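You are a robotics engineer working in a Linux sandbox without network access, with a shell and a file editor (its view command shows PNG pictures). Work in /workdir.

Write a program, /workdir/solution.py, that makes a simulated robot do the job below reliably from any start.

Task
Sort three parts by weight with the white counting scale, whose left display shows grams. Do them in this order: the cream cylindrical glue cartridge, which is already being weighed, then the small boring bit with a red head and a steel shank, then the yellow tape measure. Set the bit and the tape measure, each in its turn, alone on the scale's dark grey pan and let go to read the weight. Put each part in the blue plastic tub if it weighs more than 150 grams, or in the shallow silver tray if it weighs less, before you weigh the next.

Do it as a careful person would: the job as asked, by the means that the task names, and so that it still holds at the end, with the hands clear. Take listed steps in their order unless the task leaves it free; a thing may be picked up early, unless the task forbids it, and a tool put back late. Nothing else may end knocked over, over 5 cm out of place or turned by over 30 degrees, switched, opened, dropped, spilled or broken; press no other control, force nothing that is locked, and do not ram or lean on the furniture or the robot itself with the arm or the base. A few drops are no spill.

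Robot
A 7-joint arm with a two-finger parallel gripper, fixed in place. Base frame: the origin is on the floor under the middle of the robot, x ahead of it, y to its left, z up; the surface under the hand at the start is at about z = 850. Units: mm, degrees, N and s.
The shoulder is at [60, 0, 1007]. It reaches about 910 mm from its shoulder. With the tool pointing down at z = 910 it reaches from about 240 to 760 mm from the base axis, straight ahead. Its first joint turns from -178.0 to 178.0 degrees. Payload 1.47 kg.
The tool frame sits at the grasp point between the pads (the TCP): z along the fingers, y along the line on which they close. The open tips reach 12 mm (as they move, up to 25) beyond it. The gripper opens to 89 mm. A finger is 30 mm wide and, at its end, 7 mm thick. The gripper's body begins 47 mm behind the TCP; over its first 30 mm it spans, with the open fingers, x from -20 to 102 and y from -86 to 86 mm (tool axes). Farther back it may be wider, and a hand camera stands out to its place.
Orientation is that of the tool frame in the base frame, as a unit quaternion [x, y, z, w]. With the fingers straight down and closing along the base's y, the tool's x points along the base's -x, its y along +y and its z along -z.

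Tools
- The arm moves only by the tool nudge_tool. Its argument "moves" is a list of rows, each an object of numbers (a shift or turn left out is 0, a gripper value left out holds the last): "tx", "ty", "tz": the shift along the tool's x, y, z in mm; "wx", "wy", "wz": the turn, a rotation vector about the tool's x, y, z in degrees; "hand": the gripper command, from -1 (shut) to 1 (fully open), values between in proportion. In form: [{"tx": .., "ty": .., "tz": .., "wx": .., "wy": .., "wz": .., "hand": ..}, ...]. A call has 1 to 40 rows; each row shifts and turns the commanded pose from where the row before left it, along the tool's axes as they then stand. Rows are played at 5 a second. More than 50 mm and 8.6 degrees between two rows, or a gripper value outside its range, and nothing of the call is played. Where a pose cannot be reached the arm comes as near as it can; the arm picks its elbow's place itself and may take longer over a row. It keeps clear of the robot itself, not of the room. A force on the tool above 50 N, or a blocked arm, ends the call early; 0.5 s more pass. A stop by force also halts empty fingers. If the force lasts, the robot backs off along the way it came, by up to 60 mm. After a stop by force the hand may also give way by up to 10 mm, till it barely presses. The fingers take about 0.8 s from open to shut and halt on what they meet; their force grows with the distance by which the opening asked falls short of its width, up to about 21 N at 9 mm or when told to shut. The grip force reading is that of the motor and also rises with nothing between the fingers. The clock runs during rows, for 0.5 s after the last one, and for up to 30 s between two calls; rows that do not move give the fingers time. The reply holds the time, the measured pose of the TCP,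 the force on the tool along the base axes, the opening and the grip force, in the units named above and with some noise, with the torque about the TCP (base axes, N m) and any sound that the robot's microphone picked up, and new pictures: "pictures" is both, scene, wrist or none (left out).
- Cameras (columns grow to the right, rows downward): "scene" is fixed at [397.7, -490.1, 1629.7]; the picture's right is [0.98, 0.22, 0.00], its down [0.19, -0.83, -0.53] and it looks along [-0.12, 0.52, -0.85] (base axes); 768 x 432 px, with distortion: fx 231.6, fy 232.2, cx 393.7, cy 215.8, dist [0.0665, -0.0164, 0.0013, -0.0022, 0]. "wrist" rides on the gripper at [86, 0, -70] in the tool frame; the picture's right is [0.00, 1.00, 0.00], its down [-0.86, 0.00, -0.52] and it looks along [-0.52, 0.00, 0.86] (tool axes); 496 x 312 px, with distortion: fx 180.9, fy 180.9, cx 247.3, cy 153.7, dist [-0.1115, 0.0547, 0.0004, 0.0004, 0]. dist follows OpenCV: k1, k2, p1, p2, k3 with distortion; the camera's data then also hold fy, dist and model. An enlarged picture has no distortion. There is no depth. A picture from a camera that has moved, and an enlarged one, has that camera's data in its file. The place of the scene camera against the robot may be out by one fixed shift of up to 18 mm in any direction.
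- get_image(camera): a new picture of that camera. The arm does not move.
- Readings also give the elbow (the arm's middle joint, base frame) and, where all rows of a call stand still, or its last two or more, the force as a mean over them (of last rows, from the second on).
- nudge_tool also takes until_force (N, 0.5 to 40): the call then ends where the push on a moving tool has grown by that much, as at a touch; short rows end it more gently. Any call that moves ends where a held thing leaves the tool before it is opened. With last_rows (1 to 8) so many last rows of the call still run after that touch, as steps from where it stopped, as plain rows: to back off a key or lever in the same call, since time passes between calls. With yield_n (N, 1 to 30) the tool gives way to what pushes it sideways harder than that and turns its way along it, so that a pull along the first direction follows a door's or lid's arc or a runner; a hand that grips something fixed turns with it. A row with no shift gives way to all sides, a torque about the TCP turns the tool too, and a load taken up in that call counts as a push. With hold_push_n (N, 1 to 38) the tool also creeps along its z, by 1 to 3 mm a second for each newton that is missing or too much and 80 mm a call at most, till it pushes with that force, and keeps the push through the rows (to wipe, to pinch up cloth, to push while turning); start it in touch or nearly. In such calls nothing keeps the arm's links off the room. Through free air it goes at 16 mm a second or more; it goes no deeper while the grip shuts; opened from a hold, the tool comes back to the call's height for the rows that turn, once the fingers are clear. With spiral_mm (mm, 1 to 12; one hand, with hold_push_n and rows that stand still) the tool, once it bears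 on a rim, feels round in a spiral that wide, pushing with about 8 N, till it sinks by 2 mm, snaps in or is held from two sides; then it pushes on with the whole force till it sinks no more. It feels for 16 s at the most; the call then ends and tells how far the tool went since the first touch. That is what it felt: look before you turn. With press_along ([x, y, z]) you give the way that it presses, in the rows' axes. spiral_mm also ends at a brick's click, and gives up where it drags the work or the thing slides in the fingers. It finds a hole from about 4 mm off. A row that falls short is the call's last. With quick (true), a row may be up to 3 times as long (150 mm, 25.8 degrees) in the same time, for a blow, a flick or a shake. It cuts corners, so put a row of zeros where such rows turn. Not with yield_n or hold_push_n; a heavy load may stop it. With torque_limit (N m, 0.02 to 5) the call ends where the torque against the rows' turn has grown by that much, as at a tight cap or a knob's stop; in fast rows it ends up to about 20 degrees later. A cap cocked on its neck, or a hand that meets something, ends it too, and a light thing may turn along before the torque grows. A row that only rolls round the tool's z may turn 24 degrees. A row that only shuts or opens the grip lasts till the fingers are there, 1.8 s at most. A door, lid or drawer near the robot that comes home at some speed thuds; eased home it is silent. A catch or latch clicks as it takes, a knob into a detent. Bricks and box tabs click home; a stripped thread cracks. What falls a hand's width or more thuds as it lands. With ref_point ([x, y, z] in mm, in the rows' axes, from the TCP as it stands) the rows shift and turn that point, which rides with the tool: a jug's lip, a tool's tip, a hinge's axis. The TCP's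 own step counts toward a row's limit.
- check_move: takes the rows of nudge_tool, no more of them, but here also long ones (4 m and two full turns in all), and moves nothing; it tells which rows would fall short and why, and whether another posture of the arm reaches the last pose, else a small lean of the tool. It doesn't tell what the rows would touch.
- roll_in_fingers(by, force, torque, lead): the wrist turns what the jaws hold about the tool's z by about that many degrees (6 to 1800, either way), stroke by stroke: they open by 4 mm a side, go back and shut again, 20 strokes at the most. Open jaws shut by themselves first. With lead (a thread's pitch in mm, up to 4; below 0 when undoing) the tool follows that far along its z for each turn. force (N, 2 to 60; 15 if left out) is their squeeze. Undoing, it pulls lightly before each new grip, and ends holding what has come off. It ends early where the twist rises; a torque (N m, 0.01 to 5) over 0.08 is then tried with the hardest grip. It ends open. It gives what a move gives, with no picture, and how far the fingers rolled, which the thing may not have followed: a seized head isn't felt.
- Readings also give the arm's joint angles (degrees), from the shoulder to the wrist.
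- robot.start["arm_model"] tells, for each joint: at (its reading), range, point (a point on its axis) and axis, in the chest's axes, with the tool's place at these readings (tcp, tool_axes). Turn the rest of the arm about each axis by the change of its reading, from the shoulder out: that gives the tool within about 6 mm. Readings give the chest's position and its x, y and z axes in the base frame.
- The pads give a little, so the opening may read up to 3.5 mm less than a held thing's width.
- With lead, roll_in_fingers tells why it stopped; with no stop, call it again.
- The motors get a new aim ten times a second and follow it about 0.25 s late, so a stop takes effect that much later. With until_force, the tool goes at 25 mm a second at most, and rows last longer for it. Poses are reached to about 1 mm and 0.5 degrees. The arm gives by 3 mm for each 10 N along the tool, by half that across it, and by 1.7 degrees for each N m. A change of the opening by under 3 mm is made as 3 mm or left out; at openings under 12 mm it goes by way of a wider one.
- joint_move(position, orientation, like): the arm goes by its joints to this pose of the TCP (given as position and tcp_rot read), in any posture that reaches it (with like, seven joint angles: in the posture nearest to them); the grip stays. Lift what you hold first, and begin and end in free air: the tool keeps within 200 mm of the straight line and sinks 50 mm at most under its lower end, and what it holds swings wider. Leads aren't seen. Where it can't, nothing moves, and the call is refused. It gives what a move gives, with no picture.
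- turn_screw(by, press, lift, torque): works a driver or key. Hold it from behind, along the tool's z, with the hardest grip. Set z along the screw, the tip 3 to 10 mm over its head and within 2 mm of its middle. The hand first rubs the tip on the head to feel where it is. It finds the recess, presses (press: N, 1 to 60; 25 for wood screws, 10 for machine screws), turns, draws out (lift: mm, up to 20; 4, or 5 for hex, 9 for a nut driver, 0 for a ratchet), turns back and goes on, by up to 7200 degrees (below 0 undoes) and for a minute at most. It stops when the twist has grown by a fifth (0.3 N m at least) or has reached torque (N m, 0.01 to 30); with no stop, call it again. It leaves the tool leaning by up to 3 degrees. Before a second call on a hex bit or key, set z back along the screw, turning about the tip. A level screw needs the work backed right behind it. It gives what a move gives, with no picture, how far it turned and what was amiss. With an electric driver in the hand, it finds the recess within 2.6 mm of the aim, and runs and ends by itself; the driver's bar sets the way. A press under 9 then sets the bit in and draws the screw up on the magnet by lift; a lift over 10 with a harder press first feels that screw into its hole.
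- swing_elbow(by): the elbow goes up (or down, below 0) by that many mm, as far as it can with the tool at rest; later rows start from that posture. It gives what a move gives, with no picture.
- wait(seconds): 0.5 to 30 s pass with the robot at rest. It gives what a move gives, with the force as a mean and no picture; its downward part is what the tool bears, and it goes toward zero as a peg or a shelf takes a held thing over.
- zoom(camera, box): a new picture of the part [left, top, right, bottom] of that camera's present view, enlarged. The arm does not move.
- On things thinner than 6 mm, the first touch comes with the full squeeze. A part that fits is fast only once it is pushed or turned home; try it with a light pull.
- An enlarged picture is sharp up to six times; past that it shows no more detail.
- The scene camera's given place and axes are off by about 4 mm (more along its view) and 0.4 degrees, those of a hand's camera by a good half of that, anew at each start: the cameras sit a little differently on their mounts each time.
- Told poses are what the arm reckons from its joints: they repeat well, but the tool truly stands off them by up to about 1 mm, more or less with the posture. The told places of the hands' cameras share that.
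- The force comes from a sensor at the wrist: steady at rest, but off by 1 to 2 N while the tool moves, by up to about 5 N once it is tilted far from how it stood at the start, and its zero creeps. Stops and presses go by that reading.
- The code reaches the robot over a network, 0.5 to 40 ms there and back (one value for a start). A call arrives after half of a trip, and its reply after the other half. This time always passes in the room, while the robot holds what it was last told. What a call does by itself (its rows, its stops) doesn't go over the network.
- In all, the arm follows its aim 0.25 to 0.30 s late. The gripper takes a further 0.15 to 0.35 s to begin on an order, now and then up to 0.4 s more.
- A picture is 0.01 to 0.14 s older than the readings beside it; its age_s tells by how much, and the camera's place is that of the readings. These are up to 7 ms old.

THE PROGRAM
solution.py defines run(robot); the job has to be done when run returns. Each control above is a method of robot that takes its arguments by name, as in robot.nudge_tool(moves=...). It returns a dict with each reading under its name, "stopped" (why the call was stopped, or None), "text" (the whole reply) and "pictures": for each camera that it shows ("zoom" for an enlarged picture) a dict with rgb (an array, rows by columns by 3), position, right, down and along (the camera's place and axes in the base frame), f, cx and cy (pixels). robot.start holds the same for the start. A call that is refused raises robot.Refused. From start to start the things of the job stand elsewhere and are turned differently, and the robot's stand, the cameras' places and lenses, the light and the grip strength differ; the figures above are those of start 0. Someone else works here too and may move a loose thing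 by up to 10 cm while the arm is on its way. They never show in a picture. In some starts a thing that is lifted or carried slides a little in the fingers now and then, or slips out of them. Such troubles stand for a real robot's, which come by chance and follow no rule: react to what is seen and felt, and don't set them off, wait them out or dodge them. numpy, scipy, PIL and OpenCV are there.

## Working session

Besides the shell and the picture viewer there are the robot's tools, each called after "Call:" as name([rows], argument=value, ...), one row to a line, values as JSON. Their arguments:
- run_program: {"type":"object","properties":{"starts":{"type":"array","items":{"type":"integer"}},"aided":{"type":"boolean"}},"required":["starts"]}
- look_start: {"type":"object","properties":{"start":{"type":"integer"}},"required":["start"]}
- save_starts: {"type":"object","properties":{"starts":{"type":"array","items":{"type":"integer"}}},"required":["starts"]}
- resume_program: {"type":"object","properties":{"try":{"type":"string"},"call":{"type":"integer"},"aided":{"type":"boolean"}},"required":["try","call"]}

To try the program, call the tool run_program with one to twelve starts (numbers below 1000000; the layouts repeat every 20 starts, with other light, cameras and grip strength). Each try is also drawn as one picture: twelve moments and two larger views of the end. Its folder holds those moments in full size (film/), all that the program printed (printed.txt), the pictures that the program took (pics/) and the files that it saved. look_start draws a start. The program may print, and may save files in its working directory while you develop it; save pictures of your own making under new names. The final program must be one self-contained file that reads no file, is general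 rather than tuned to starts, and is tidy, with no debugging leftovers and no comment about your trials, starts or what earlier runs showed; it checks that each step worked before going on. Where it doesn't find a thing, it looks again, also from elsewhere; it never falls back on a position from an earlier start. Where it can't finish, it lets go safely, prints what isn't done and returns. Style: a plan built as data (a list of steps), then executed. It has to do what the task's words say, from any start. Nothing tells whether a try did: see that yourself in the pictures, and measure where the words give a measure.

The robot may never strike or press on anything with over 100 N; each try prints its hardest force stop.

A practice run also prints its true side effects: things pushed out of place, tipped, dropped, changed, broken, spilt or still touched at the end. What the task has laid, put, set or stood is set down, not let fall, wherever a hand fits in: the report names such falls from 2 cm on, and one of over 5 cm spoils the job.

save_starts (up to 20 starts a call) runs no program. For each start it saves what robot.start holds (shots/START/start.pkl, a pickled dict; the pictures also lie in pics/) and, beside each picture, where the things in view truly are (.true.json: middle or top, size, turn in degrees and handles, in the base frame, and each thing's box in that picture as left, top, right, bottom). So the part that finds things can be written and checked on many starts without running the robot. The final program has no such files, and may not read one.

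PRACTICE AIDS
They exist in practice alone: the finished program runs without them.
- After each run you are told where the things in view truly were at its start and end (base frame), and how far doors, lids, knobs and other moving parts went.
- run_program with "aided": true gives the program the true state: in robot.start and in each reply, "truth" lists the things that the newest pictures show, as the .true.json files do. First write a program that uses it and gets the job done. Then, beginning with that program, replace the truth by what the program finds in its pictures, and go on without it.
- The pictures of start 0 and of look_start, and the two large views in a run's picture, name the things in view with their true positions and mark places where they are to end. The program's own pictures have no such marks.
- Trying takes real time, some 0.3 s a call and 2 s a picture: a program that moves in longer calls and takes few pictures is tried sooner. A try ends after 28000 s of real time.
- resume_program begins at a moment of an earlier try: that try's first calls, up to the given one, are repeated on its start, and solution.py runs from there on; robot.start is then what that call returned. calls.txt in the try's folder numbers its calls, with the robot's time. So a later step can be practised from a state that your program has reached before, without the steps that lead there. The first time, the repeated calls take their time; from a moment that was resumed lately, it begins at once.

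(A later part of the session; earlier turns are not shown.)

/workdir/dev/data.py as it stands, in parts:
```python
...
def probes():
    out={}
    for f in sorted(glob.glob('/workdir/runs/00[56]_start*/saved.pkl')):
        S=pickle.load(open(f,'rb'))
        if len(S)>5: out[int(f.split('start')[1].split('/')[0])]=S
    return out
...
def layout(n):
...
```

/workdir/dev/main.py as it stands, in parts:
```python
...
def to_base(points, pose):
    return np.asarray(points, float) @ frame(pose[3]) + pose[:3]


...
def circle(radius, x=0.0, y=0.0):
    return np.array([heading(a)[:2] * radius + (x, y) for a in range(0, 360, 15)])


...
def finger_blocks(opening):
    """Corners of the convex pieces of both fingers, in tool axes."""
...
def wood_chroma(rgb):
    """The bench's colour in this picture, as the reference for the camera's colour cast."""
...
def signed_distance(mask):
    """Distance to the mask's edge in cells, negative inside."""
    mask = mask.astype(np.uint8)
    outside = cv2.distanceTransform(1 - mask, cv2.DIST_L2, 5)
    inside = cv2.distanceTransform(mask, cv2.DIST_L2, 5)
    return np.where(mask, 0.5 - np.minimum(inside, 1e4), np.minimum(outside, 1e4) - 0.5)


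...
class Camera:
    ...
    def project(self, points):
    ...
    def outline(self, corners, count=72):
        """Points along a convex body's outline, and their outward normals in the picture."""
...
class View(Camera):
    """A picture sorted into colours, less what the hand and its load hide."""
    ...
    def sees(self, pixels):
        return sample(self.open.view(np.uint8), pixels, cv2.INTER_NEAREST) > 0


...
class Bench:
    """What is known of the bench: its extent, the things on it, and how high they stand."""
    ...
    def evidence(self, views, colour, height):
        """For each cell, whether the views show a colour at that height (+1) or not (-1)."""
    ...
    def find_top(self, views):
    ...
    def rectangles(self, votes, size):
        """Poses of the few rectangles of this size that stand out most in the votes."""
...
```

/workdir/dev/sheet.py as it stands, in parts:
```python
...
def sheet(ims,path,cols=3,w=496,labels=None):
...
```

```bash
cd /workdir; sed -n 420,800p dev/main.py
```

```text
    corners = to_base(GRAMS_WINDOW, scale_pose)
    across, down = corners[1] - corners[0], corners[3] - corners[0]
    size = (np.linalg.norm([across, down], axis=1) * PIXELS_PER_MM).round().astype(int)
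    u, v = np.meshgrid(np.arange(-50, size[0] + 50) / size[0], np.arange(-50, size[1] + 50) / size[1])
    face = sample(camera.rgb, camera.project(corners[0] + u[..., None] * across + v[..., None] * down))
    red, green = face[..., 0].astype(float), face[..., 1].astype(float)
    glass = ((green < 0.45 * np.percentile(green, 70)) | (red > 1.45 * green + 10)).astype(np.uint8)
    glass = cv2.morphologyEx(glass, cv2.MORPH_CLOSE, np.ones((5, 5)))
    cv2.drawContours(glass, cv2.findContours(glass, cv2.RETR_EXTERNAL, cv2.CHAIN_APPROX_NONE)[0], -1, 1, -1)
    glass = cv2.morphologyEx(glass, cv2.MORPH_OPEN, np.ones((25, 25)))
    contours = cv2.findContours(glass, cv2.RETR_EXTERNAL, cv2.CHAIN_APPROX_NONE)[0]
    edge = max(contours, key=cv2.contourArea, default=None)
    if edge is None or not 0.75 < cv2.contourArea(edge) / size.prod() < 1.3:
        return None
    edge = edge[:, 0].astype(np.float32)
    square = np.float32([(0, 0), (1, 0), (1, 1), (0, 1)])
    found = np.array([edge[np.argmax(edge @ (corner - 0.5))] for corner in square])
    warp = cv2.getPerspectiveTransform(found, square * size.astype(np.float32))
    window = cv2.warpPerspective(face[..., 0], warp, tuple(size)).astype(np.float32)
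    window = np.pad(window[3:-3, 4:-4], ((3, 3), (4, 4)))
    return np.clip(window / max(np.percentile(window, 97), 60) * 2.5 - 1, 0, 1)


def read_number(ink):
    """The centred number in a window, or None unless its digits explain all of the ink."""
    best, best_match = None, 0.85
    height, width = ink.shape
    padded = np.pad(ink, 8)
    for count, zoom in ((1, 1.0), (2, 1.0), (3, 1.0), (4, 0.95)):
        size = round(DIGIT_PITCH * PIXELS_PER_MM * zoom), round(height * zoom)
        glyphs = [cv2.resize(glyph, size) for glyph in GLYPHS]
        drawn, text = np.zeros_like(padded), ""
        for place in range(count):
            left, top = round(width / 2 + (place - count / 2) * size[0]) + 3, (height - size[1]) // 2 + 3
            cell = padded[top:top + size[1] + 10, left:left + size[0] + 10]
            scores = [cv2.minMaxLoc(cv2.matchTemplate(cell, glyph, cv2.TM_CCOEFF_NORMED)) for glyph in glyphs]
            digit = int(np.argmax([score[1] for score in scores]))
            x, y = np.add(scores[digit][3], (left, top))
            drawn[y:y + size[1], x:x + size[0]] += glyphs[digit]
            text += str(digit) if scores[digit][1] > 0.78 else "?"
        match = (drawn * padded).sum() / (np.linalg.norm(drawn) * np.linalg.norm(padded) + 1e-6)
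        if text.isdigit() and match > best_match:
            best, best_match = int(text), match
    return best


# ------------------------------------------------------------------- bench

class Bench:
    """What is known of the bench: its extent, the things on it, and how high they stand."""

    CELL = 4.0
    CORNER = np.array([-900.0, -1100.0])
    LEVELS = BENCH_Z + np.arange(0, 217, 12)
    LAYER = 6.0

    def __init__(self):
        x, y = np.meshgrid(np.arange(self.CORNER[0], 1150, self.CELL), np.arange(self.CORNER[1], 1100, self.CELL))
        self.ground = np.stack([x, y, np.full(x.shape, BENCH_Z)], -1)
        self.nearby = np.hypot(x - SHOULDER[0], y - SHOULDER[1]) < 1050
        self.top = np.zeros(x.shape, bool)
        self.ceiling = np.full(x.shape, self.LEVELS[-1], np.float32)
        self.stations = {}
        self.parts = {}

    def cells(self, points):
        index = ((points[..., :2] - self.CORNER) / self.CELL).round().astype(int)
        return np.clip(index[..., 1], 0, self.top.shape[0] - 1), np.clip(index[..., 0], 0, self.top.shape[1] - 1)

    def footprint(self, corners, grow=0):
        mask = np.zeros(self.top.shape, np.uint8)
        rows, columns = self.cells(corners)
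        cv2.fillConvexPoly(mask, cv2.convexHull(np.stack([columns, rows], 1).astype(np.int32)), 1)
        return cv2.dilate(mask, disc(grow)) > 0

    def evidence(self, views, colour, height):
        """For each cell, whether the views show a colour at that height (+1) or not (-1)."""
        votes, voters = np.zeros(self.top.shape, np.float32), np.zeros(self.top.shape, np.float32)
        for view in views:
            pixels = view.project(self.ground + UP * height)
            seen = view.sees(pixels)
            votes += seen * (2.0 * sample(view.colours[colour].view(np.uint8), pixels, cv2.INTER_NEAREST) - 1)
            voters += seen
        return votes / np.maximum(voters, 1) * self.nearby

    def find_top(self, views):
        wood = np.any([self.evidence([view], "wood", 0) > 0 for view in views], axis=0)
        wood = cv2.morphologyEx(wood.astype(np.uint8), cv2.MORPH_OPEN, disc(4))
        count, labels, stats, _ = cv2.connectedComponentsWithStats(wood)
        if count < 2:
            raise GiveUp("the bench is not in view")
        areas = stats[1:, cv2.CC_STAT_AREA]
        self.top = self.footprint(self.ground[np.isin(labels, 1 + np.flatnonzero(areas > 0.2 * areas.max()))])

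    def find_station(self, name, views):
        """Search the views for a station; keep its pose if its outline fits."""
        station = STATIONS[name]
        votes = self.evidence(views, station.colour, station.height) * self.top
        for other, pose in self.stations.items():
            if other == "scale" != name:
                votes[self.footprint(to_base(STATIONS[other].body, pose))] = -1
        distances = [signed_distance(view.colours[station.colour]) for view in views]
        targets = [(view, d, station.body, station.height - 5) for view, d in zip(views, distances)]
        flips = (0,)
        if name == "scale":
            targets += [(view, signed_distance(view.colours["blue"]), TARE_BUTTON, 0) for view in views]
            flips = (0, 180)
        fits = [fit(guess + (0, 0, 0, flip), targets) for guess in self.rectangles(votes, station.size) for flip in flips]
        pose, match, shown = max(fits, key=lambda result: result[1], default=(None, 0, 0))
        if match < 0.5 or shown < 0.5:
            return False
        self.stations[name] = pose
        return True

    def rectangles(self, votes, size):
        """Poses of the few rectangles of this size that stand out most in the votes."""
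        cell = 2 * self.CELL
        votes = cv2.blur(votes, (3, 3))[::2, ::2]
        span = np.arange(-int(0.85 * size[0] / cell), int(0.85 * size[0] / cell) + 1) * cell
        offsets = np.stack(np.meshgrid(span, span), -1)
        yaws, scores = range(0, 180, 5), []
        for yaw in yaws:
            beyond = (abs(offsets @ frame(yaw)[:2, :2].T) - np.divide(size, 2)).max(-1)
            inside, ring = beyond < 0, (beyond > 0) & (beyond < 24)
            scores.append(cv2.filter2D(votes, -1, np.float32(inside / inside.sum() - ring / ring.sum())))
        best_yaw, score = np.argmax(scores, 0), np.max(scores, 0)
        for _ in range(3):
            _, peak, _, (column, row) = cv2.minMaxLoc(score)
            if peak < 0.6:
                return
            yield np.append(self.ground[2 * row, 2 * column], yaws[best_yaw[row, column]])
            cv2.circle(score, (column, row), 8, 0, -1)

    def station_under(self, point):
        for name, pose in self.stations.items():
            if np.all(abs(to_local(point, pose)[:2]) < np.divide(STATIONS[name].size, 2)):
                return name
        return None

    def level_under(self, point):
        name = self.station_under(point)
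        return BENCH_Z + (STATIONS[name].floor_height if name else 0)

    def find_part(self, name, view):
        """The best fit of a part to the patches of its colour in a view, or None."""
        colour = view.colours[PART_COLOURS[name]] & view.open
        scale = self.stations["scale"]
        if to_local(view.origin, scale)[0] < DISPLAYS[0, 0] and PART_COLOURS[name] == "red":
            colour = colour & ~view.cover(to_base(DISPLAYS, scale))
        sightings = [sighting for patch in self.patches(colour, view, STANCES[name][0])
                     for sighting in self.explain(patch, view, STANCES[name])]
        return max(sightings, key=lambda sighting: sighting.match, default=None)

    @staticmethod
    def patches(colour, view, stance):
        """Convex masks round the clusters of a colour, largest first."""
        width = np.ptp(stance.body[:, 1]) * view.focal[0] / max(view.origin[2] - BENCH_Z, 100)
        solid = cv2.morphologyEx(colour.astype(np.uint8), cv2.MORPH_OPEN, disc(int(width / 16)))
        count, labels, stats, _ = cv2.connectedComponentsWithStats(cv2.dilate(solid, disc(1 + int(width / 6))))
        for label in 1 + np.argsort(-stats[1:, cv2.CC_STAT_AREA])[:8]:
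            points = cv2.findNonZero(solid * (labels == label))
            if len(points) >= 12:
                yield cv2.fillConvexPoly(np.zeros_like(solid), cv2.convexHull(points), 1)

    def explain(self, patch, view, stances):
        """Each stance and level in which a part would give this patch."""
        pixel = cv2.findNonZero(patch)[:, 0].mean(0)
        distance = signed_distance(patch)
        for rank, stance in enumerate(stances):
            for level in (BENCH_Z, BENCH_Z + STATIONS["scale"].floor_height):
                spot = view.on_level(pixel, level + stance.body[:, 2].mean())
                if spot is None or not self.top[self.cells(spot)]:
                    continue
                start = np.array([*spot[:2], level, 0.0])
                area = view.cover(to_base(stance.body, start)).sum()
                if not 0.3 * area < patch.sum() < 2.5 * area:
                    continue
                if abs(self.level_under(spot) - level) < 10:
                    start[2] = self.level_under(spot)
                fits = [fit(start + (0, 0, 0, yaw), [(view, distance, stance.body, -1)], stance.yaw_period > 0)
                        for yaw in np.arange(0, max(stance.yaw_period, 1), 45)]
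                pose, match, shown = max(fits, key=lambda result: result[1])
                rim = to_base(prism(circle(12), 0, 0), pose)
                if match > 0.6 and shown > 0.6 and any(abs(self.level_under(p) - level) < 10 for p in rim):
                    yield Sighting(stance, pose, match * shown ** 0.25 - 0.06 * rank)

    def carve(self, view):
        """Lower the height bound of every cell that this view sees over."""
        ends = np.where(cv2.erode(view.colours["wood"].view(np.uint8), disc(1)), BENCH_Z, np.inf).astype(np.float32)
        for name, pose in self.stations.items():
            station = STATIONS[name]
            lid = view.cover(to_base(station.body[station.body[:, 2] == station.height], pose))
            ends[lid & view.colours[station.colour]] = BENCH_Z + station.height
        ends[~view.open] = np.inf
        for level in self.LEVELS[self.LEVELS < view.origin[2] - 30]:
            rows, columns = np.nonzero(self.top & (self.ceiling > level))
            pixels = view.project(self.ground[rows, columns] + UP * (level - BENCH_Z)).round().astype(int)
            clear = ends[np.clip(pixels[:, 1], 0, ends.shape[0] - 1), np.clip(pixels[:, 0], 0, ends.shape[1] - 1)] <= level
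            self.ceiling[rows[clear], columns[clear]] = level

    def heights(self, without=None):
        """The height map, with the known things drawn in from their shapes."""
        known = np.zeros(self.top.shape, bool)
        drawn = np.full(self.top.shape, BENCH_Z, np.float32)
        for name, pose in self.stations.items():
            station = STATIONS[name]
            known |= self.footprint(to_base(station.body, pose), 4)
            drawn[self.footprint(to_base(station.body, pose))] = BENCH_Z + station.height
            drawn[self.footprint(to_base(prism(rectangle(*station.floor), 0, 0), pose))] = BENCH_Z + station.floor_height
        solids = [(None, to_base(body, self.stations["scale"])) for body in (TARE_BUTTON, DIAL)]
        solids += [(name, to_base(np.vstack([part.stance.body, prism(circle(min(part.stance.radius, 31)), 0, part.stance.height)]), part.pose))
                   for name, part in self.parts.items()]
        for name, corners in solids:
            known |= self.footprint(corners, 3)
            if name is None or name != without:
                covered = self.footprint(corners)
                drawn[covered] = np.maximum(drawn[covered], corners[:, 2].max())
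        unknown = np.where(self.top & ~known & (self.ceiling > BENCH_Z + 12), self.ceiling, BENCH_Z).astype(np.float32)
        return np.maximum(drawn, cv2.morphologyEx(unknown, cv2.MORPH_OPEN, disc(2)))

    def clearance(self, level, without):
        """A function giving how far points are, sideways, from what stands above a level."""
        heights = self.heights(without)
        layers = np.array([signed_distance(heights > level + self.LAYER * max(k - 1, 1)) * self.CELL for k in range(36)])

        def measure(points):
            layer = np.clip((points[..., 2] - level) // self.LAYER, 0, len(layers) - 1).astype(int)
            return layers[(layer, *self.cells(points))].min(-1)
        return measure

    def headroom(self):
        """A function giving how far points are above everything near them."""
        heights = cv2.dilate(self.heights(), disc(5))
        return lambda points: (points[..., 2] - heights[self.cells(points)]).min(-1)


# --------------------------------------------------------------------- arm

class Arm:
    """Moves of the arm and the gripper, with the latest readings."""

    def __init__(self, robot):
        self.robot = robot
        self.reading = robot.start

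    @property
    def opening(self):
        return self.reading["grip_width"]

    @property
    def rotation(self):
        return Rotation.from_quat(self.reading["tcp_rot"])

    @property
    def pose(self):
        x, y, z = self.rotation.as_matrix().T
        return HandPose(np.array(self.reading["position"], float), np.degrees(np.arctan2(y[0], -y[1])),
                        np.degrees(np.arctan2(x[2], -z[2])))

    def rows(self, path):
        position, rotation, rows = self.pose.position, self.rotation, []
        for pose in path:
            goal = Rotation.from_matrix(pose.axes.T)
            steps = [*rotation.inv().apply(pose.position - position), *(rotation.inv() * goal).as_rotvec(degrees=True)]
            rows.append(dict(zip(("tx", "ty", "tz", "wx", "wy", "wz"), map(float, steps))))
            position, rotation = pose.position, goal
        return rows

    def play(self, rows, **options):
        self.reading = self.robot.nudge_tool(moves=rows, **options)
        return self.reading["stopped"]

    def follow(self, path, gently=False):
        """Travel through closely spaced poses with a soft start and stop."""
        step, turn = (24, 5.0) if gently else (40, 7.5)
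        effort = np.cumsum([0] + [max(np.linalg.norm(b.position - a.position) / step,
                                      np.hypot(wrap(b.yaw - a.yaw), b.pitch - a.pitch) / turn, 1e-6)
                                  for a, b in zip(path, path[1:])])
        count = int(effort[-1]) + 3
        speeds = np.minimum(np.minimum(np.arange(count), np.arange(count)[::-1]) + 1, 3) / 3
        marks = np.cumsum(speeds) / speeds.sum() * effort[-1]
        table = np.array([(*pose.position, pose.yaw, pose.pitch) for pose in path])
        table[:, 3] = np.unwrap(table[:, 3], period=360)
        stops = [HandPose(row[:3], row[3], row[4]) for row in np.array([np.interp(marks, effort, c) for c in table.T]).T]
        for first in range(0, count, 38):
            stopped = self.play(self.rows(stops[first:first + 38]) + [{"tx": 0.0}] * 2)
            if stopped:
                raise Setback(stopped)
        if np.linalg.norm(self.pose.position - path[-1].position) > 12:
            raise Setback("the arm fell short")

    def go(self, goal, gently=False):
        self.follow([self.pose, goal], gently)

    def feel(self, goal, force, step):
        """Creep straight to a pose; returns why it stopped early, or None."""
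        start = self.pose.position
        count = int(np.clip(np.linalg.norm(goal.position - start) / step + 1, 1, 40))
        path = [replace(goal, position=p) for p in np.linspace(start, goal.position, count + 1)[1:]]
        return self.play(self.rows(path), until_force=force)

    def unwind(self, goal):
        """Reach a pose with the elbow up and the wrist in the middle of its range."""
        self.reading = self.robot.joint_move(
            position=goal.position.tolist(), orientation=Rotation.from_matrix(goal.axes.T).as_quat().tolist(),
            like=[float(azimuth(goal.position)), -20, 0, 100, 0, 130, float(-goal.twist)])

    def set_opening(self, opening):
        self.play([{"hand": float(np.clip(2 * opening / FULL_OPENING - 1, -1, 1))}])

    def rest(self, seconds=0.5):
        """Stand still; returns the upward force on the tool."""
        self.reading = self.robot.wait(seconds=seconds)
        return self.reading["mean force"][2]


# --------------------------------------------------------------------- job

class Job:
    """The steps of the plan and the skills that they share."""

    def __init__(self, robot):
        self.robot = robot
        self.arm = Arm(robot)
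        self.bench = Bench()
        self.wood = {}
        self.grams = {}
        self.load = None
        self.survey_poses = []

    # ---- steps

    def survey(self):
        """Find the bench, the scale and the two bins."""
        pictures = self.robot.start["pictures"]
        self.wood = {camera: wood_chroma(pictures[camera]["rgb"]) for camera in ("wrist", "scene")}
        views = [self.view_of(pictures["wrist"])]
        self.bench.find_top(views + [View(pictures["scene"], self.wood["scene"])])
        spots = self.bench.ground[self.bench.top]
        spots = spots[np.linalg.norm(spots - SHOULDER, axis=1) < 850]
        angles = np.linspace(*np.percentile(azimuth(spots.T), (8, 92)), 5)
        self.survey_poses = [HandPose(polar(angle, 420, BENCH_Z + 340), angle, 40) for angle in angles]
        self.arm.unwind(self.survey_poses[0])
        for detour in (0, 70, -70):
            for pose in self.survey_poses:
                self.arm.go(replace(pose, position=pose.position + detour * heading(pose.yaw)))
                views.append(self.look())
            self.bench.find_top(views)
            missing = [name for name in STATIONS if not self.bench.find_station(name, views)]
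            if not missing:
                break
        else:
            raise GiveUp("cannot find the " + " or the ".join(missing))
        for view in views:
            self.bench.carve(view)
        self.note_parts(views)

    def weigh(self, name):
        """Have the part lie free and wholly on the pan, and read its weight."""
        def attempt():
            if not self.on_pan(name):
                self.locate(name)
            if not self.on_pan(name):
                self.transfer(name, "scale")
                self.locate(name)
            if not self.on_pan(name):
                raise Setback("it is not on the pan")
            grams = self.read_scale()
            self.locate(name)
            if not self.on_pan(name) or grams == 0:
                raise Setback("it did not stay on the pan")
            self.grams[name] = grams
        self.persist(attempt)
        print(f"{name}: {self.grams[name]} g, for the {self.bin_for(name)}")

    def sort(self, name):
        """Put the part in the bin that its weight calls for, and see that it is there."""
        def attempt():
            self.locate(name)
            if not self.in_bin(name):
                self.transfer(name, self.bin_for(name))
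```

```bash
cd /workdir; sed -n 800,1170p dev/main.py
```

```text
                self.transfer(name, self.bin_for(name))
                self.locate(name)
            if not self.in_bin(name):
                raise Setback("it is not in its bin")
        self.persist(attempt)

    def confirm(self):
        """Look at every part once more, and put right any that has strayed."""
        for name in reversed(self.grams):
            self.persist(lambda: self.inspect(self.bin_for(name)))
            self.sort(name)

    def finish(self):
        """Set down whatever is still held and take the hand clear."""
        try:
            self.recover()
            if self.survey_poses:
                self.travel(min(self.survey_poses, key=lambda pose: abs(pose.yaw - azimuth(self.arm.pose.position))))
        except (Setback, self.robot.Refused) as trouble:
            print(f"could not take the hand clear: {trouble}")

    # ---- judging

    def bin_for(self, name):
        return "tub" if self.grams[name] > LIMIT_GRAMS else "tray"

    def on_pan(self, name):
        """Whether the pan bears all of the part: none of it may lean on the housing."""
        part = self.bench.parts.get(name)
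        if part is None or self.bench.station_under(part.middle) != "scale":
            return False
        return to_local(part.middle, self.bench.stations["scale"])[0] - part.stance.radius > HOUSING_END + 7

    def in_bin(self, name):
        part = self.bench.parts.get(name)
        return part is not None and self.bench.station_under(part.middle) == self.bin_for(name)

    def persist(self, attempt):
        for _ in range(ATTEMPTS):
            try:
                return attempt()
            except (Setback, self.robot.Refused) as trouble:
                print(f"trying again: {trouble}")
                try:
                    self.recover()
                except (Setback, self.robot.Refused) as further:
                    print(f"while backing off: {further}")
        raise GiveUp("too many failed attempts")

    def recover(self):
        """End up empty-handed, with open fingers, above the things on the bench."""
        if self.load and self.gripping():
            self.lower(self.arm.pose.at_height(BENCH_Z))
        if self.arm.opening < FULL_OPENING - 3:
            self.arm.set_opening(self.arm.opening + 26)
        self.load = None
        if "scale" in self.bench.stations:
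            self.arm.go(self.raised(self.arm.pose, self.bench.headroom(), hand_points(FULL_OPENING)), gently=True)
        self.arm.set_opening(FULL_OPENING)
        self.arm.rest(1.5)

    # ---- looking

    def view_of(self, picture):
        bodies = finger_blocks(self.arm.opening) + ([self.load[1]] if self.load else [])
        return View(picture, self.wood["wrist"], [self.arm.pose.carry(body) for body in bodies])

    def look(self):
        view = self.view_of(self.robot.get_image(camera="wrist")["pictures"]["wrist"])
        if len(self.bench.stations) == len(STATIONS):
            self.bench.carve(view)
        return view

    def note_parts(self, views, names=tuple(STANCES)):
        """Record where the views show the parts; returns whether all of them were seen."""
        found = 0
        for name in names:
            sightings = [s for s in (self.bench.find_part(name, view) for view in views) if s]
            if sightings:
                self.bench.parts[name] = max(sightings, key=lambda sighting: sighting.match)
                found += 1
        return found == len(names)

    def viewpoints(self, point, distance):
        """Hand poses that look at a point from above, from up to three sides."""
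        headroom, points = self.bench.headroom(), self.moving_points()
        for twist in (0, 50, -50):
            for pitch in (25, 35, 45, 55, 65):
                pose = HandPose(point, azimuth(point) + twist, pitch)
                slant = np.radians(pitch - CAMERA_LEAN + 10)
                camera = point - distance * (np.sin(slant) * heading(pose.yaw) - np.cos(slant) * UP)
                pose = self.raised(replace(pose, position=camera - CAMERA_IN_TOOL @ pose.axes), headroom, points)
                if pose.in_reach():
                    yield pose
                    break

    def inspect(self, name):
        """Find a bin afresh, first where it was last seen."""
        middle = self.bench.stations[name][:3] + UP * STATIONS[name].height
        for pose in [*self.viewpoints(middle, 330), *self.survey_poses]:
            self.travel(pose)
            if self.bench.find_station(name, [self.look()]):
                return
        raise Setback(f"the {name} is not to be seen")

    def locate(self, name):
        """Find a part from close by: where it was last seen, else anywhere on the bench."""
        for search in (False, True, True):
            if search and not self.search(name):
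                continue
            for pose in self.viewpoints(self.bench.parts[name].middle, 210) if name in self.bench.parts else ():
                self.travel(pose)
                view = self.look()
                if self.note_parts([view], [name]):
                    if view.pixel_size(self.bench.parts[name].middle) < 1.8:
                        return
                    break
        raise Setback(f"the {name} is not to be seen")

    def search(self, name):
        """Look over the bench and into the bins until a part shows."""
        self.bench.parts.pop(name, None)
        if self.note_parts([self.look()], [name]):
            return True
        scene = View(self.robot.get_image(camera="scene")["pictures"]["scene"], self.wood["scene"])
        if self.note_parts([scene], [name]):
            return True
        over_stations = [pose for station in self.bench.stations.values()
                         for pose in self.viewpoints(station[:3], 380)]
        for pose in self.survey_poses + over_stations:
            self.travel(pose)
            if self.note_parts([self.look()], [name]):
                return True
        return False

    def read_scale(self):
        """The grams on the left display, once two pictures in a row agree."""
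        scale = self.bench.stations["scale"]
        window = to_base(GRAMS_WINDOW.mean(0), scale)
        headroom, points = self.bench.headroom(), self.moving_points()
        side = 1 if self.arm.pose.twist >= 0 else -1
        for out, up, sign in ((115, 120, side), (115, 120, -side), (70, 150, side), (150, 100, -side), (70, 150, -side)):
            position = window + np.array([-out, -55 * sign, up]) @ frame(scale[3])
            pose = self.raised(HandPose(position, azimuth(position) + sign * (MAX_TWIST - 5), 0), headroom, points)
            if not pose.in_reach():
                continue
            self.travel(pose)
            camera, previous = self.look(), None
            pixels = camera.project(to_base(GRAMS_WINDOW, scale))
            box = np.clip([pixels.min(0) - 18, pixels.max(0) + 18], 0, camera.shape[::-1]).astype(int)
            for _ in range(4 if camera.sees(pixels).all() else 0):
                ink = window_ink(Camera(self.robot.zoom(camera="wrist", box=box.ravel().tolist())["pictures"]["zoom"]), scale)
                grams = None if ink is None else read_number(ink)
                if grams is not None and grams == previous:
                    return grams
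                previous = grams
                self.arm.rest()
        raise Setback("the display cannot be read")

    # ---- planning

    def moving_points(self):
        points = hand_points(self.arm.opening)
        return np.vstack([points, self.load[1]]) if self.load else points

    @staticmethod
    def raised(pose, headroom, points, margin=25):
        """The pose, lifted as far as it takes to hover over what is below."""
        return pose.at_height(pose.position[2] + max(margin - headroom(pose.carry(points)), 0))

    def travel(self, goal):
        """Go to a pose in an arch that clears everything on the way."""
        start, headroom, points = self.arm.pose, self.bench.headroom(), self.moving_points()
        turn = wrap(azimuth(goal.position) - azimuth(start.position)) + goal.twist - start.twist
        shares = np.linspace(0, 1, 41)
        line = [HandPose(start.position + s * (goal.position - start.position), start.yaw + s * turn,
                         start.pitch + s * (goal.pitch - start.pitch)) for s in shares]
        needed = np.array([self.raised(pose, headroom, points).position[2] for pose in line])
        arch = np.minimum(np.maximum.accumulate(needed), np.maximum.accumulate(needed[::-1])[::-1])
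        path = [start]
        for pose, z in zip(line, arch):
            pose = pose.at_height(z)
            while pose.stretch() > 644 and np.hypot(*(pose.position - SHOULDER)[:2]) > 300:
                pose = replace(pose, position=pose.position - 3 * heading(azimuth(pose.position)))
            path.append(pose)
        self.arm.follow(path + [goal], gently=self.load is not None)

    @staticmethod
    def grip_pose(part, yaw, pitch):
        """The hand round a part, drawn back until its tips clear the surface."""
        pose = HandPose(part.pose[:3] + UP * part.stance.grip_height, yaw, pitch)
        lean = np.radians(pitch)
        spare = part.stance.grip_height - tip_reach(part.stance.grip_width) * np.cos(lean) - 16 * np.sin(lean) - 4
        return replace(pose, position=pose.position + pose.axes[2] * min(spare, 0) / np.cos(lean))

    @staticmethod
    def opening_for(part):
        return min(part.stance.grip_width + 28, FULL_OPENING)

    @staticmethod
    def pose_cost(pose, gap):
        return 0.02 * abs(pose.twist) + 0.03 * max(25 - gap, 0) ** 2 + 6 * max(5 - gap, 0)

    def grips(self, name, pitches=PITCHES):
        """For each pitch, the best grip on a part as (cost, pose, hover)."""
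        part = self.bench.parts[name]
        clearance, headroom = self.bench.clearance(part.pose[2], name), self.bench.headroom()
        points, open_hand = hand_points(self.opening_for(part)), hand_points(FULL_OPENING)
        yaws = [part.pose[3] + h for h in part.stance.headings] or azimuth(part.pose) + np.arange(-135, 136, 15)
        best = {}
        for pitch in pitches:
            options = []
            for yaw in yaws:
                pose = self.grip_pose(part, yaw, pitch)
                hover = self.raised(pose.at_height(part.pose[2] + part.stance.height + 45), headroom, open_hand)
                if pose.in_reach() and hover.in_reach():
                    askew = abs((yaw - part.pose[3] + 45) % 90 - 45) if part.stance.headings else 0
                    options.append((self.pose_cost(pose, clearance(pose.carry(points))) + 0.05 * askew, pose, hover))
            if options:
                best[pitch] = min(options, key=lambda option: option[0])
        return best

    def placements(self, name, part, target, pitches):
        """For each pitch, the best way to set a part down at a station as (cost, pose, hover)."""
        station, station_pose = STATIONS[target], self.bench.stations[target]
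        level = BENCH_Z + station.floor_height
        clearance, headroom = self.bench.clearance(level, name), self.bench.headroom()
        hand, body = hand_points(self.opening_for(part)), prism(circle(part.stance.radius), 0, 10)
        margin = min(part.stance.radius, 40) + (35 if target == "scale" else 8)
        x0, x1, y0, y1 = station.floor
        spots = [(x, y) for x in range(-100, 101, 10) for y in range(-60, 61, 20)
                 if x0 + margin <= x <= x1 - margin and y0 + margin <= y <= y1 - margin]
        centres = to_base([(*spot, station.floor_height) for spot in spots], station_pose)
        strays = np.linalg.norm(np.array(spots)[:, None] - station.best_spots, axis=2).min(1)
        own_gaps = clearance(centres[:, None] + body)
        best = {}
        for pitch in pitches:
            options = []
            for twist in range(-90, 91, 30):
                yaw = azimuth(station_pose) + twist
                grip = self.grip_pose(replace(part, pose=np.zeros(4)), yaw, pitch)
                gaps = np.minimum(own_gaps + 8, clearance(centres[:, None] + grip.carry(hand)))
                lifts = 25 - headroom(centres[:, None] + np.vstack([grip.carry(hand), body]))
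                for centre, gap, stray, lift in zip(centres, gaps, strays, lifts):
                    pose = replace(grip, position=grip.position + centre)
                    hover = pose.at_height(pose.position[2] + max(lift, station.height - station.floor_height + 25, 35))
                    options.append((self.pose_cost(pose, gap) + 0.04 * stray, pose, hover))
            options.sort(key=lambda option: option[0])
            usable = next((o for o in options if o[1].in_reach() and o[2].in_reach()), None)
            if usable:
                best[pitch] = usable
        return best

    # ---- handling

    def transfer(self, name, target):
        """Move a located part to a station, keeping it upright."""
        self.pick(name, target)
        self.place(name, target)

    def pick(self, name, target):
        """Grip a part with a pitch that also suits the target, and lift it."""
        landings = self.placements(name, self.bench.parts[name], target, PITCHES)
        for _ in range(4):
            part = self.bench.parts[name]
            grips = self.grips(name, landings)
            if not grips:
                raise Setback(f"the {name} is out of reach")
            pitch = min(grips, key=lambda p: grips[p][0] + landings[p][0] + 0.12 * p)
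            _, grip, hover = grips[pitch]
            self.travel(hover)
            if not self.note_parts([self.look()], [name]):
                self.locate(name)
                continue
            seen = self.bench.parts[name]
            if seen.stance is part.stance and np.linalg.norm((seen.pose - part.pose)[:3]) < 7:
                break
        else:
            raise Setback(f"the {name} does not stay put")
        grip = self.grip_pose(seen, grip.yaw, pitch)
        self.arm.set_opening(self.opening_for(seen))
        self.arm.go(grip.at_height(hover.position[2]), gently=True)
        if self.arm.feel(grip, 5, 5) and self.arm.pose.position[2] > grip.position[2] + 4:
            raise Setback("the fingers met something on the way down")
        self.arm.set_opening(0)
        if abs(self.arm.opening - seen.stance.grip_width) > 5:
            raise Setback(f"the fingers closed to {self.arm.opening} mm")
        body = to_base(prism(circle(seen.stance.radius), 0, seen.stance.height), seen.pose)
        self.load = (seen, (body - grip.position) @ grip.axes.T)
        self.carry(lambda: self.arm.go(grip.at_height(hover.position[2]), gently=True), name)

    def gripping(self):
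        return abs(self.arm.opening - self.load[0].stance.grip_width) < 8

    def carry(self, move, name):
        """Make a move with the load; if that is lost, note where it will have fallen."""
        self.bench.parts.pop(name, None)
        try:
            move()
        finally:
            if not self.gripping():
                below = self.arm.pose.position
                self.bench.parts[name] = replace(self.load[0], pose=np.array([*below[:2], self.bench.level_under(below), 0]))
                self.load = None
        if self.load is None:
            raise Setback(f"the {name} slipped out")

    def place(self, name, target):
        """Carry the load to a station, make sure that this still stands there, and set it down."""
        part, pitch = self.load[0], min(PITCHES, key=lambda p: abs(p - self.arm.pose.pitch))
        for _ in range(4):
            landing = self.placements(name, part, target, [pitch]).get(pitch)
            if landing is None:
                raise Setback(f"the {target} is out of reach")
            _, pose, hover = landing
            self.carry(lambda: self.travel(hover), name)
            if target == "scale" or self.still_there(target):
                break
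            self.carry(lambda: self.refind(target, pitch), name)
        else:
            raise Setback(f"the {target} does not stay put")
        self.carry(lambda: self.lower(pose.at_height(pose.position[2] - 12)), name)
        self.arm.set_opening(self.opening_for(part))
        self.load = None
        offset = self.grip_pose(replace(part, pose=np.zeros(4)), pose.yaw, pitch).position
        self.bench.parts[name] = replace(part, pose=np.append(pose.position - offset, 0))
        self.arm.go(self.raised(hover, self.bench.headroom(), hand_points(FULL_OPENING)), gently=True)
        self.arm.set_opening(FULL_OPENING)

    def still_there(self, name):
        """Whether the bin's rim shows where it is believed to be."""
        view, station, before = self.look(), STATIONS[name], self.bench.stations[name]
        target = (view, signed_distance(view.colours[station.colour]), station.body, station.height - 5)
        pose, match, shown = fit(before, [target])
        rim = to_base(station.body, pose) - to_base(station.body, before)
        return match > 0.45 and shown > 0.2 and np.linalg.norm(rim, axis=1).max() < 12

    def refind(self, name, pitch):
        """Find a bin again from higher up, without tilting the load."""
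        middle = self.bench.stations[name]
        views = []
        for radius, twist in ((40, 0), (60, 60), (60, -60)):
            pose = HandPose(middle[:3] + UP * 250 - radius * heading(azimuth(middle)), azimuth(middle) + twist, pitch)
            while not pose.in_reach() and pose.stretch() > 400:
                pose = replace(pose, position=pose.position - 10 * heading(azimuth(middle)))
            self.travel(pose)
            views.append(self.look())
            if self.bench.find_station(name, views):
                return

    def lower(self, goal):
        """Sink with the load until a surface bears it, or the goal is reached."""
        for _ in range(6):
            hanging = self.arm.rest()
            stopped = self.arm.feel(goal, 2.5, 3)
            if not stopped or not self.gripping() or self.arm.rest() > hanging + 0.6:
                return


def run(robot):
    job = Job(robot)
    for index, (action, part) in enumerate(PLAN):
        try:
            getattr(job, action)(*([part] if part else []))
        except (GiveUp, Setback, robot.Refused) as trouble:
            print(f"stopped: {trouble}")
            print("not done: " + ", ".join(f"{a} {p or ''}".strip() for a, p in PLAN[index:]))
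            break
    job.finish()
```

```bash
cd /workdir/dev; cat > t_dbg.py <<'E'
import time,numpy as np,main as M,cv2,sys
from data import *;from sheet import *
from scipy.spatial.transform import Rotation
np.set_printoptions(precision=1,suppress=True,linewidth=200)
def view(p,wood):
    R=Rotation.from_quat(p['rot']);return M.View(p,wood,[R.apply(b)+p['tcp'] for b in M.finger_blocks(p['width'])])
P=probes()
n=int(sys.argv[1]);S=P[n];L=layout(n);wood=M.wood_chroma(S['start_wrist']['rgb']);B=M.Bench()
V={k:view(p,wood) for k,p in S.items() if 'scene' not in k}
vs=[v for k,v in V.items() if 'near' not in k]
B.find_top(vs);ims=[]
for s,st in M.STATIONS.items():
    votes=B.evidence(vs,st.colour,st.height)*B.top
    print(s,'true',L[s],[g for g in B.rectangles(votes,st.size)])
    tp=np.array([*L[s][:2],850,L[s][3]])
    for v in vs:
        print('  ',M.fit(tp,[(v,M.signed_distance(v.colours[st.colour]),st.body,st.height-5)]))
for v in vs:
    im=v.rgb.copy();im[v.colours['grey']]=im[v.colours['grey']]*0.5+(0,100,0);im[~v.open]//=2
    im=cv2.resize(im,None,fx=2,fy=2)
    for s,st in M.STATIONS.items():
        tp=np.array([*L[s][:2],850,L[s][3]])
        for p in v.project(v.outline(M.to_base(st.body,tp))[0]):cv2.circle(im,tuple((p*2+0.5).astype(int)),2,(255,0,0),-1)
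    ims.append(im)
sheet(ims,'/tmp/a.png',cols=3,w=620)
E
python t_dbg.py 21
```

```text
scale true [650. 100. 850.   0.] [array([636., 100., 850.,   0.]), array([700., 444., 850.,  15.]), array([644.,  36., 850.,   0.])]
   (array([638.6,  80.5, 850. ,  -1.8]), np.float64(0.7928237172982001), np.float64(0.5))
   (array([650., 100., 850.,   0.]), 0.0, 0.0)
   (array([650.5,  95.9, 850. ,  -0.5]), np.float64(0.8358953319167174), np.float64(0.58))
   (array([647. , 101.2, 850. ,  -0.8]), np.float64(0.6086611868203248), np.float64(0.6805555555555556))
   (array([651.8, 110. , 850. ,   0.9]), np.float64(0.8104714393645246), np.float64(0.34285714285714286))
   (array([650., 100., 850.,   0.]), 0.0, 0.0)
   (array([651. ,  98.5, 850. ,  -0.5]), np.float64(0.7065210578151125), np.float64(0.5555555555555556))
   (array([650., 100., 850.,   0.]), 0.0, 0.0)
   (array([650., 100., 850.,   0.]), 0.0, 0.0)
   (array([650., 100., 850.,   0.]), 0.0, 0.0)
tub true [ 640. -190.  885.   87.] [array([ 636., -188.,  850.,   90.]), array([ 644., -124.,  850.,   85.]), array([ 628., -252.,  850.,   85.])]
   (array([ 632.6, -196.9,  850. ,   87.9]), np.float64(0.887165694993069), np.float64(1.0))
   (array([ 639.5, -188.9,  850. ,   86.4]), np.float64(0.8322309325569289), np.float64(1.0))
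   (array([ 638.9, -183.3,  850. ,   87. ]), np.float64(0.8208388877772228), np.float64(0.9166666666666666))
   (array([ 634.8, -180. ,  850. ,   86.8]), np.float64(0.8236511322652426), np.float64(1.0))
   (array([ 640., -190.,  850.,   87.]), 0.0, 0.0)
   (array([ 640., -190.,  850.,   87.]), 0.0, 0.0)
   (array([ 636.8, -180.9,  850. ,   86.9]), np.float64(0.8261210090973594), np.float64(0.6607142857142857))
   (array([ 640.9, -183.9,  850. ,   86.5]), np.float64(0.8243769918610875), np.float64(0.9722222222222222))
   (array([ 640.6, -189.4,  850. ,   85.9]), np.float64(0.9062388626533808), np.float64(0.3137254901960784))
   (array([ 642.3, -188.2,  850. ,   86.2]), np.float64(0.9799414380700685), np.float64(0.25862068965517243))
tray true [ 545. -500.  870.  -63.] [array([ 548., -492.,  850.,  115.]), array([508.,  36., 850.,  90.]), array([780.,  28., 850.,   0.])]
   (array([ 540.5, -502.1,  850. ,  -61.1]), np.float64(0.8382261715379319), np.float64(0.5))
   (array([ 545.6, -499.9,  850. ,  -64.1]), np.float64(0.9820104833428064), np.float64(0.3611111111111111))
   (array([ 544.8, -489.3,  850. ,  -63.2]), np.float64(0.9317693808700374), np.float64(1.0))
   (array([ 545., -500.,  850.,  -63.]), 0.0, 0.0)
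   (array([ 545., -500.,  850.,  -63.]), 0.0, 0.0)
   (array([ 545., -500.,  850.,  -63.]), 0.0, 0.0)
   (array([ 545., -500.,  850.,  -63.]), 0.0, 0.0)
   (array([ 547. , -488.6,  850. ,  -63.5]), np.float64(0.9259270793307712), np.float64(0.8571428571428571))
   (array([ 545., -500.,  850.,  -63.]), 0.0, 0.0)
   (array([ 548.8, -497. ,  850. ,  -63.3]), np.float64(0.9001423622639826), np.float64(1.0))
```

View /tmp/a.png

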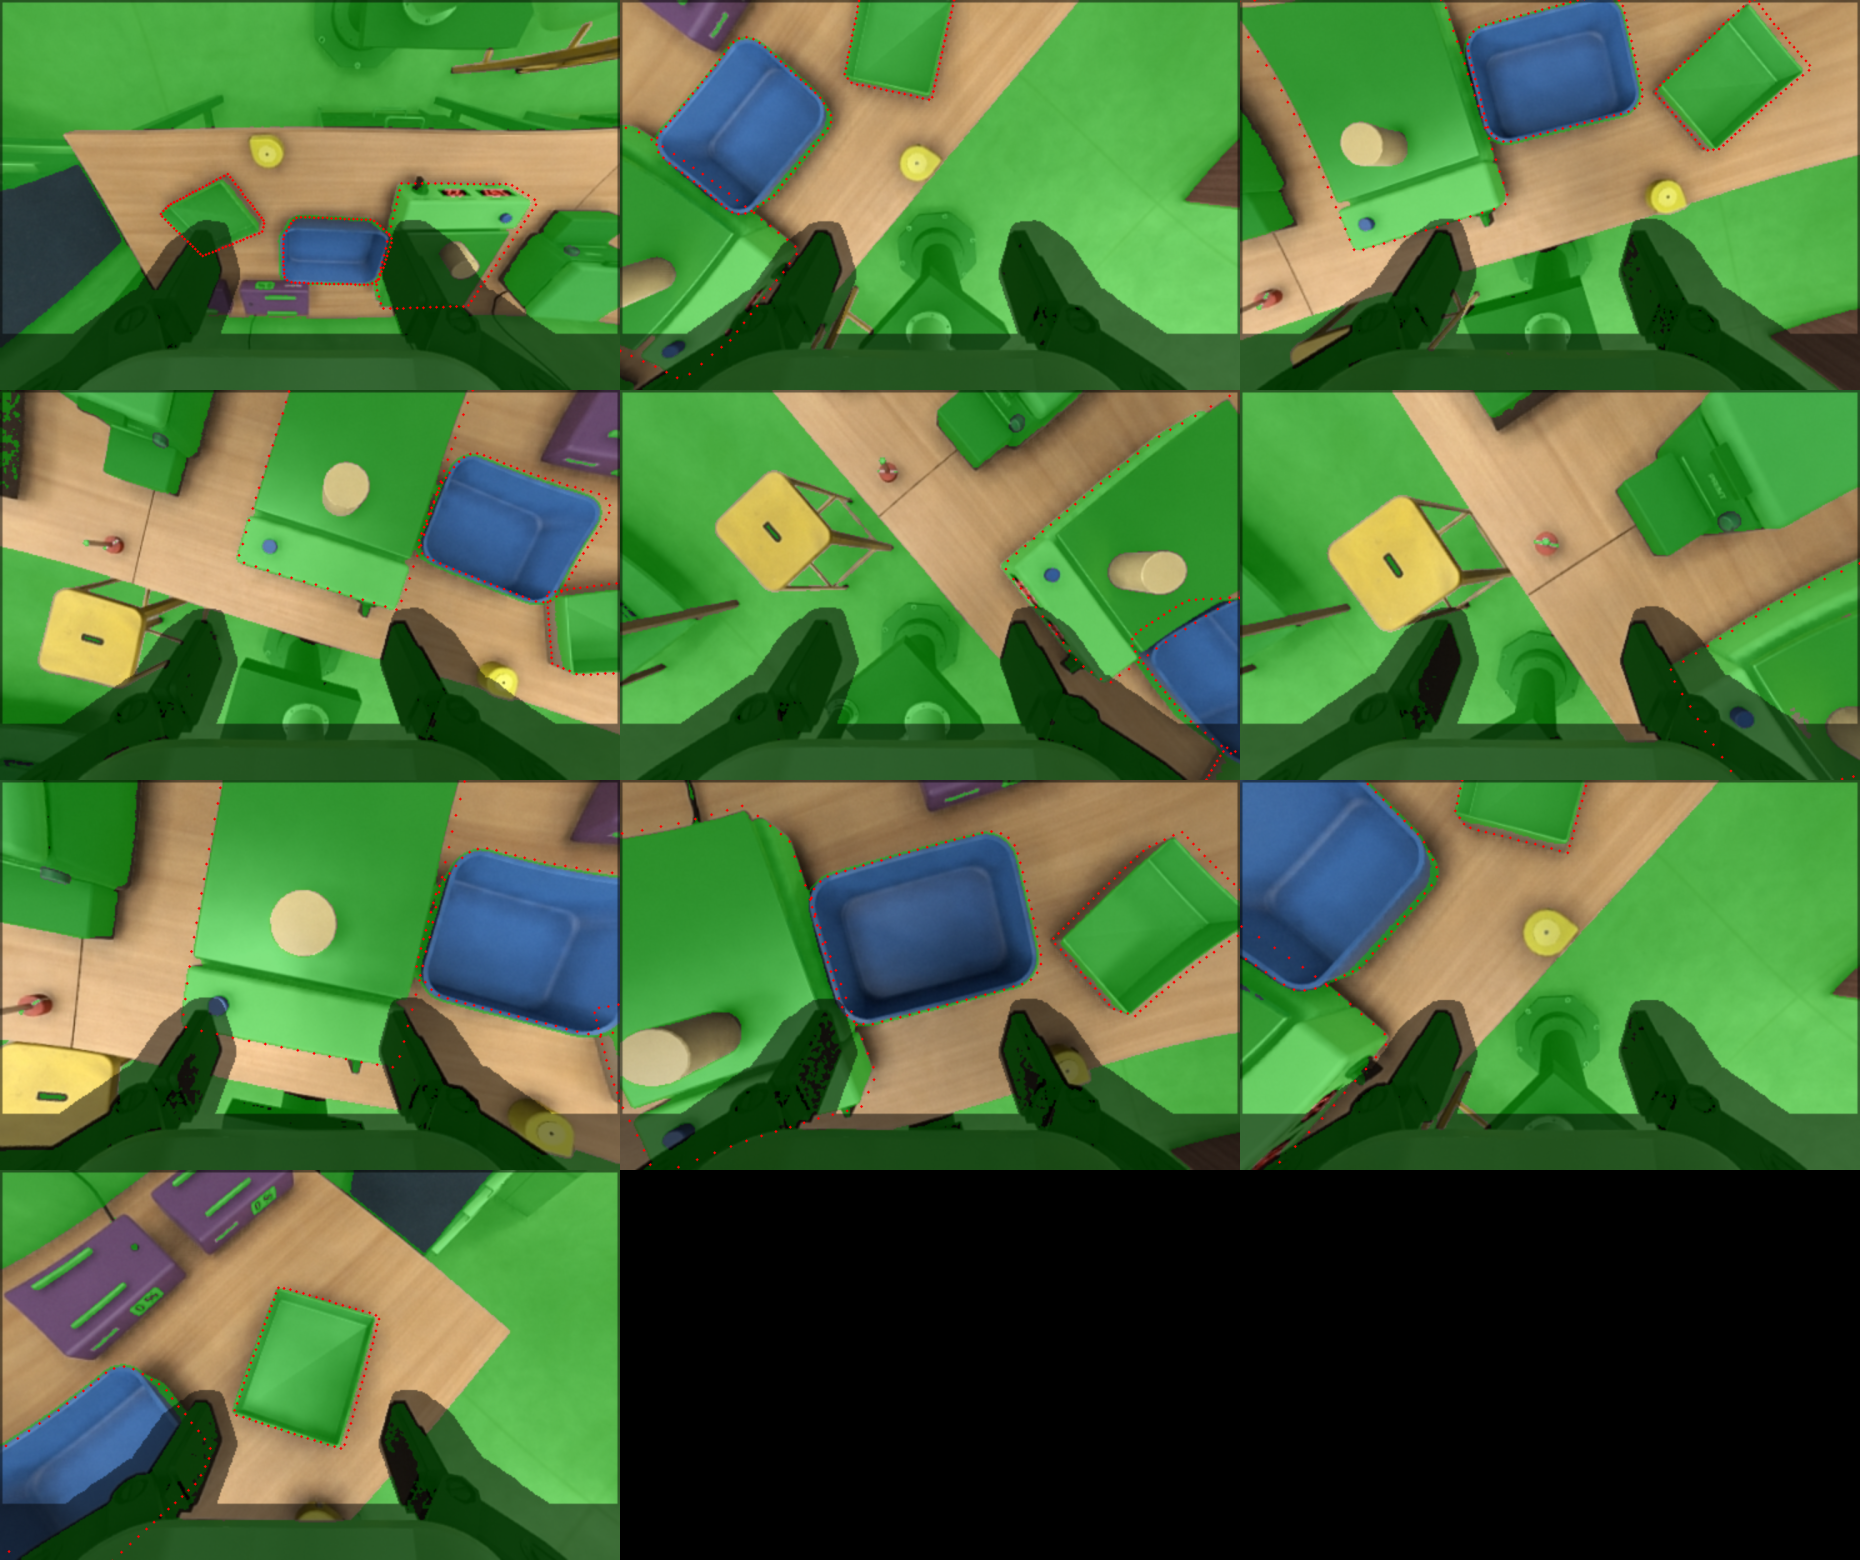

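```bash
cd /workdir/dev; cat > t_cal.py <<'E'
import time,numpy as np,main as M,cv2,sys,copy
from data import *;from sheet import *
from scipy.spatial.transform import Rotation
from scipy.optimize import least_squares
np.set_printoptions(precision=2,suppress=True,linewidth=200)
def view(p,wood):
    R=Rotation.from_quat(p['rot']);return M.View(p,wood,[R.apply(b)+p['tcp'] for b in M.finger_blocks(p['width'])])
for n,S in probes().items():
    L=layout(n);wood=M.wood_chroma(S['start_wrist']['rgb'])
    vs=[view(p,wood) for k,p in S.items() if 'scene' not in k and 'near' not in k]
    T=[]
    for v in vs:
        for s,st in M.STATIONS.items():
            tp=np.array([*L[s][:2],850,L[s][3]]);pts,_=v.outline(M.to_base(st.body,tp))
            k=v.sees(v.project(pts))&(pts[:,2]>850+st.height-5)
            if k.sum()>10:T.append((v,M.signed_distance(v.colours[st.colour]),pts[k]))
    def res(x):
        out=[]
        for v,d,pts in T:
            w=copy.copy(v);w.origin=v.origin+x[:3]@v.axes;w.axes=Rotation.from_rotvec(x[3:6],degrees=True).as_matrix().T@v.axes;w.focal=v.focal*(1+x[6]/100)
            px=w.project(pts);import scipy.ndimage as nd
            out.append(nd.map_coordinates(d,px[:,::-1].T,order=1,mode='nearest'))
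        return np.concatenate(out)
    r=least_squares(res,np.zeros(7),loss='cauchy',f_scale=1,diff_step=None,x_scale=[1,1,1,.1,.1,.1,.3],jac=lambda x:np.stack([(res(x+e)-res(x-e))/(2*e.sum()) for e in np.diag([.5,.5,.5,.1,.1,.1,.2])],1))
    print(n,r.x,np.median(abs(res(np.zeros(7)))).round(2),np.median(abs(r.fun)).round(2),vs[0].distortion,vs[0].centre)
E
python t_cal.py
```

```text
21 [ 3.91 -0.68 -1.88 -0.12  0.13 -0.19 -0.99] 1.59 0.46 [-0.11  0.05  0.    0.    0.  ] [247.3 153.7]
22 [ 1.67  3.8  -0.91  0.12 -0.07  0.26 -0.45] 1.07 0.52 [-0.11  0.05  0.    0.    0.  ] [247.3 153.7]
23 [ 3.   -0.92  1.66 -0.22  0.22  0.21 -1.  ] 1.81 0.53 [-0.11  0.05  0.    0.    0.  ] [247.3 153.7]
25 [ 0.95 -1.15  4.   -0.06 -0.12  0.35 -0.78] 0.76 0.48 [-0.11  0.05  0.    0.    0.  ] [247.3 153.7]
29 [ 2.05  0.41  4.61  0.05  0.07 -0.12 -1.42] 0.96 0.48 [-0.11  0.05  0.    0.    0.  ] [247.3 153.7]
33 [-1.36  1.66 -0.05  0.15  0.14  0.42 -0.69] 0.8 0.47 [-0.11  0.05  0.    0.    0.  ] [247.3 153.7]
35 [ 4.54  1.82 -0.47 -0.43 -0.1   0.2  -0.92] 1.85 0.57 [-0.11  0.05  0.    0.    0.  ] [247.3 153.7]
32 [-1.2   0.34 -5.   -0.17 -0.4   0.19 -0.6 ] 1.39 0.55 [-0.11  0.05  0.    0.    0.  ] [247.3 153.7]
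37 [ 2.53  3.83 -0.54  0.25 -0.18 -0.05 -0.18] 0.91 0.48 [-0.11  0.05  0.    0.    0.  ] [247.3 153.7]
```

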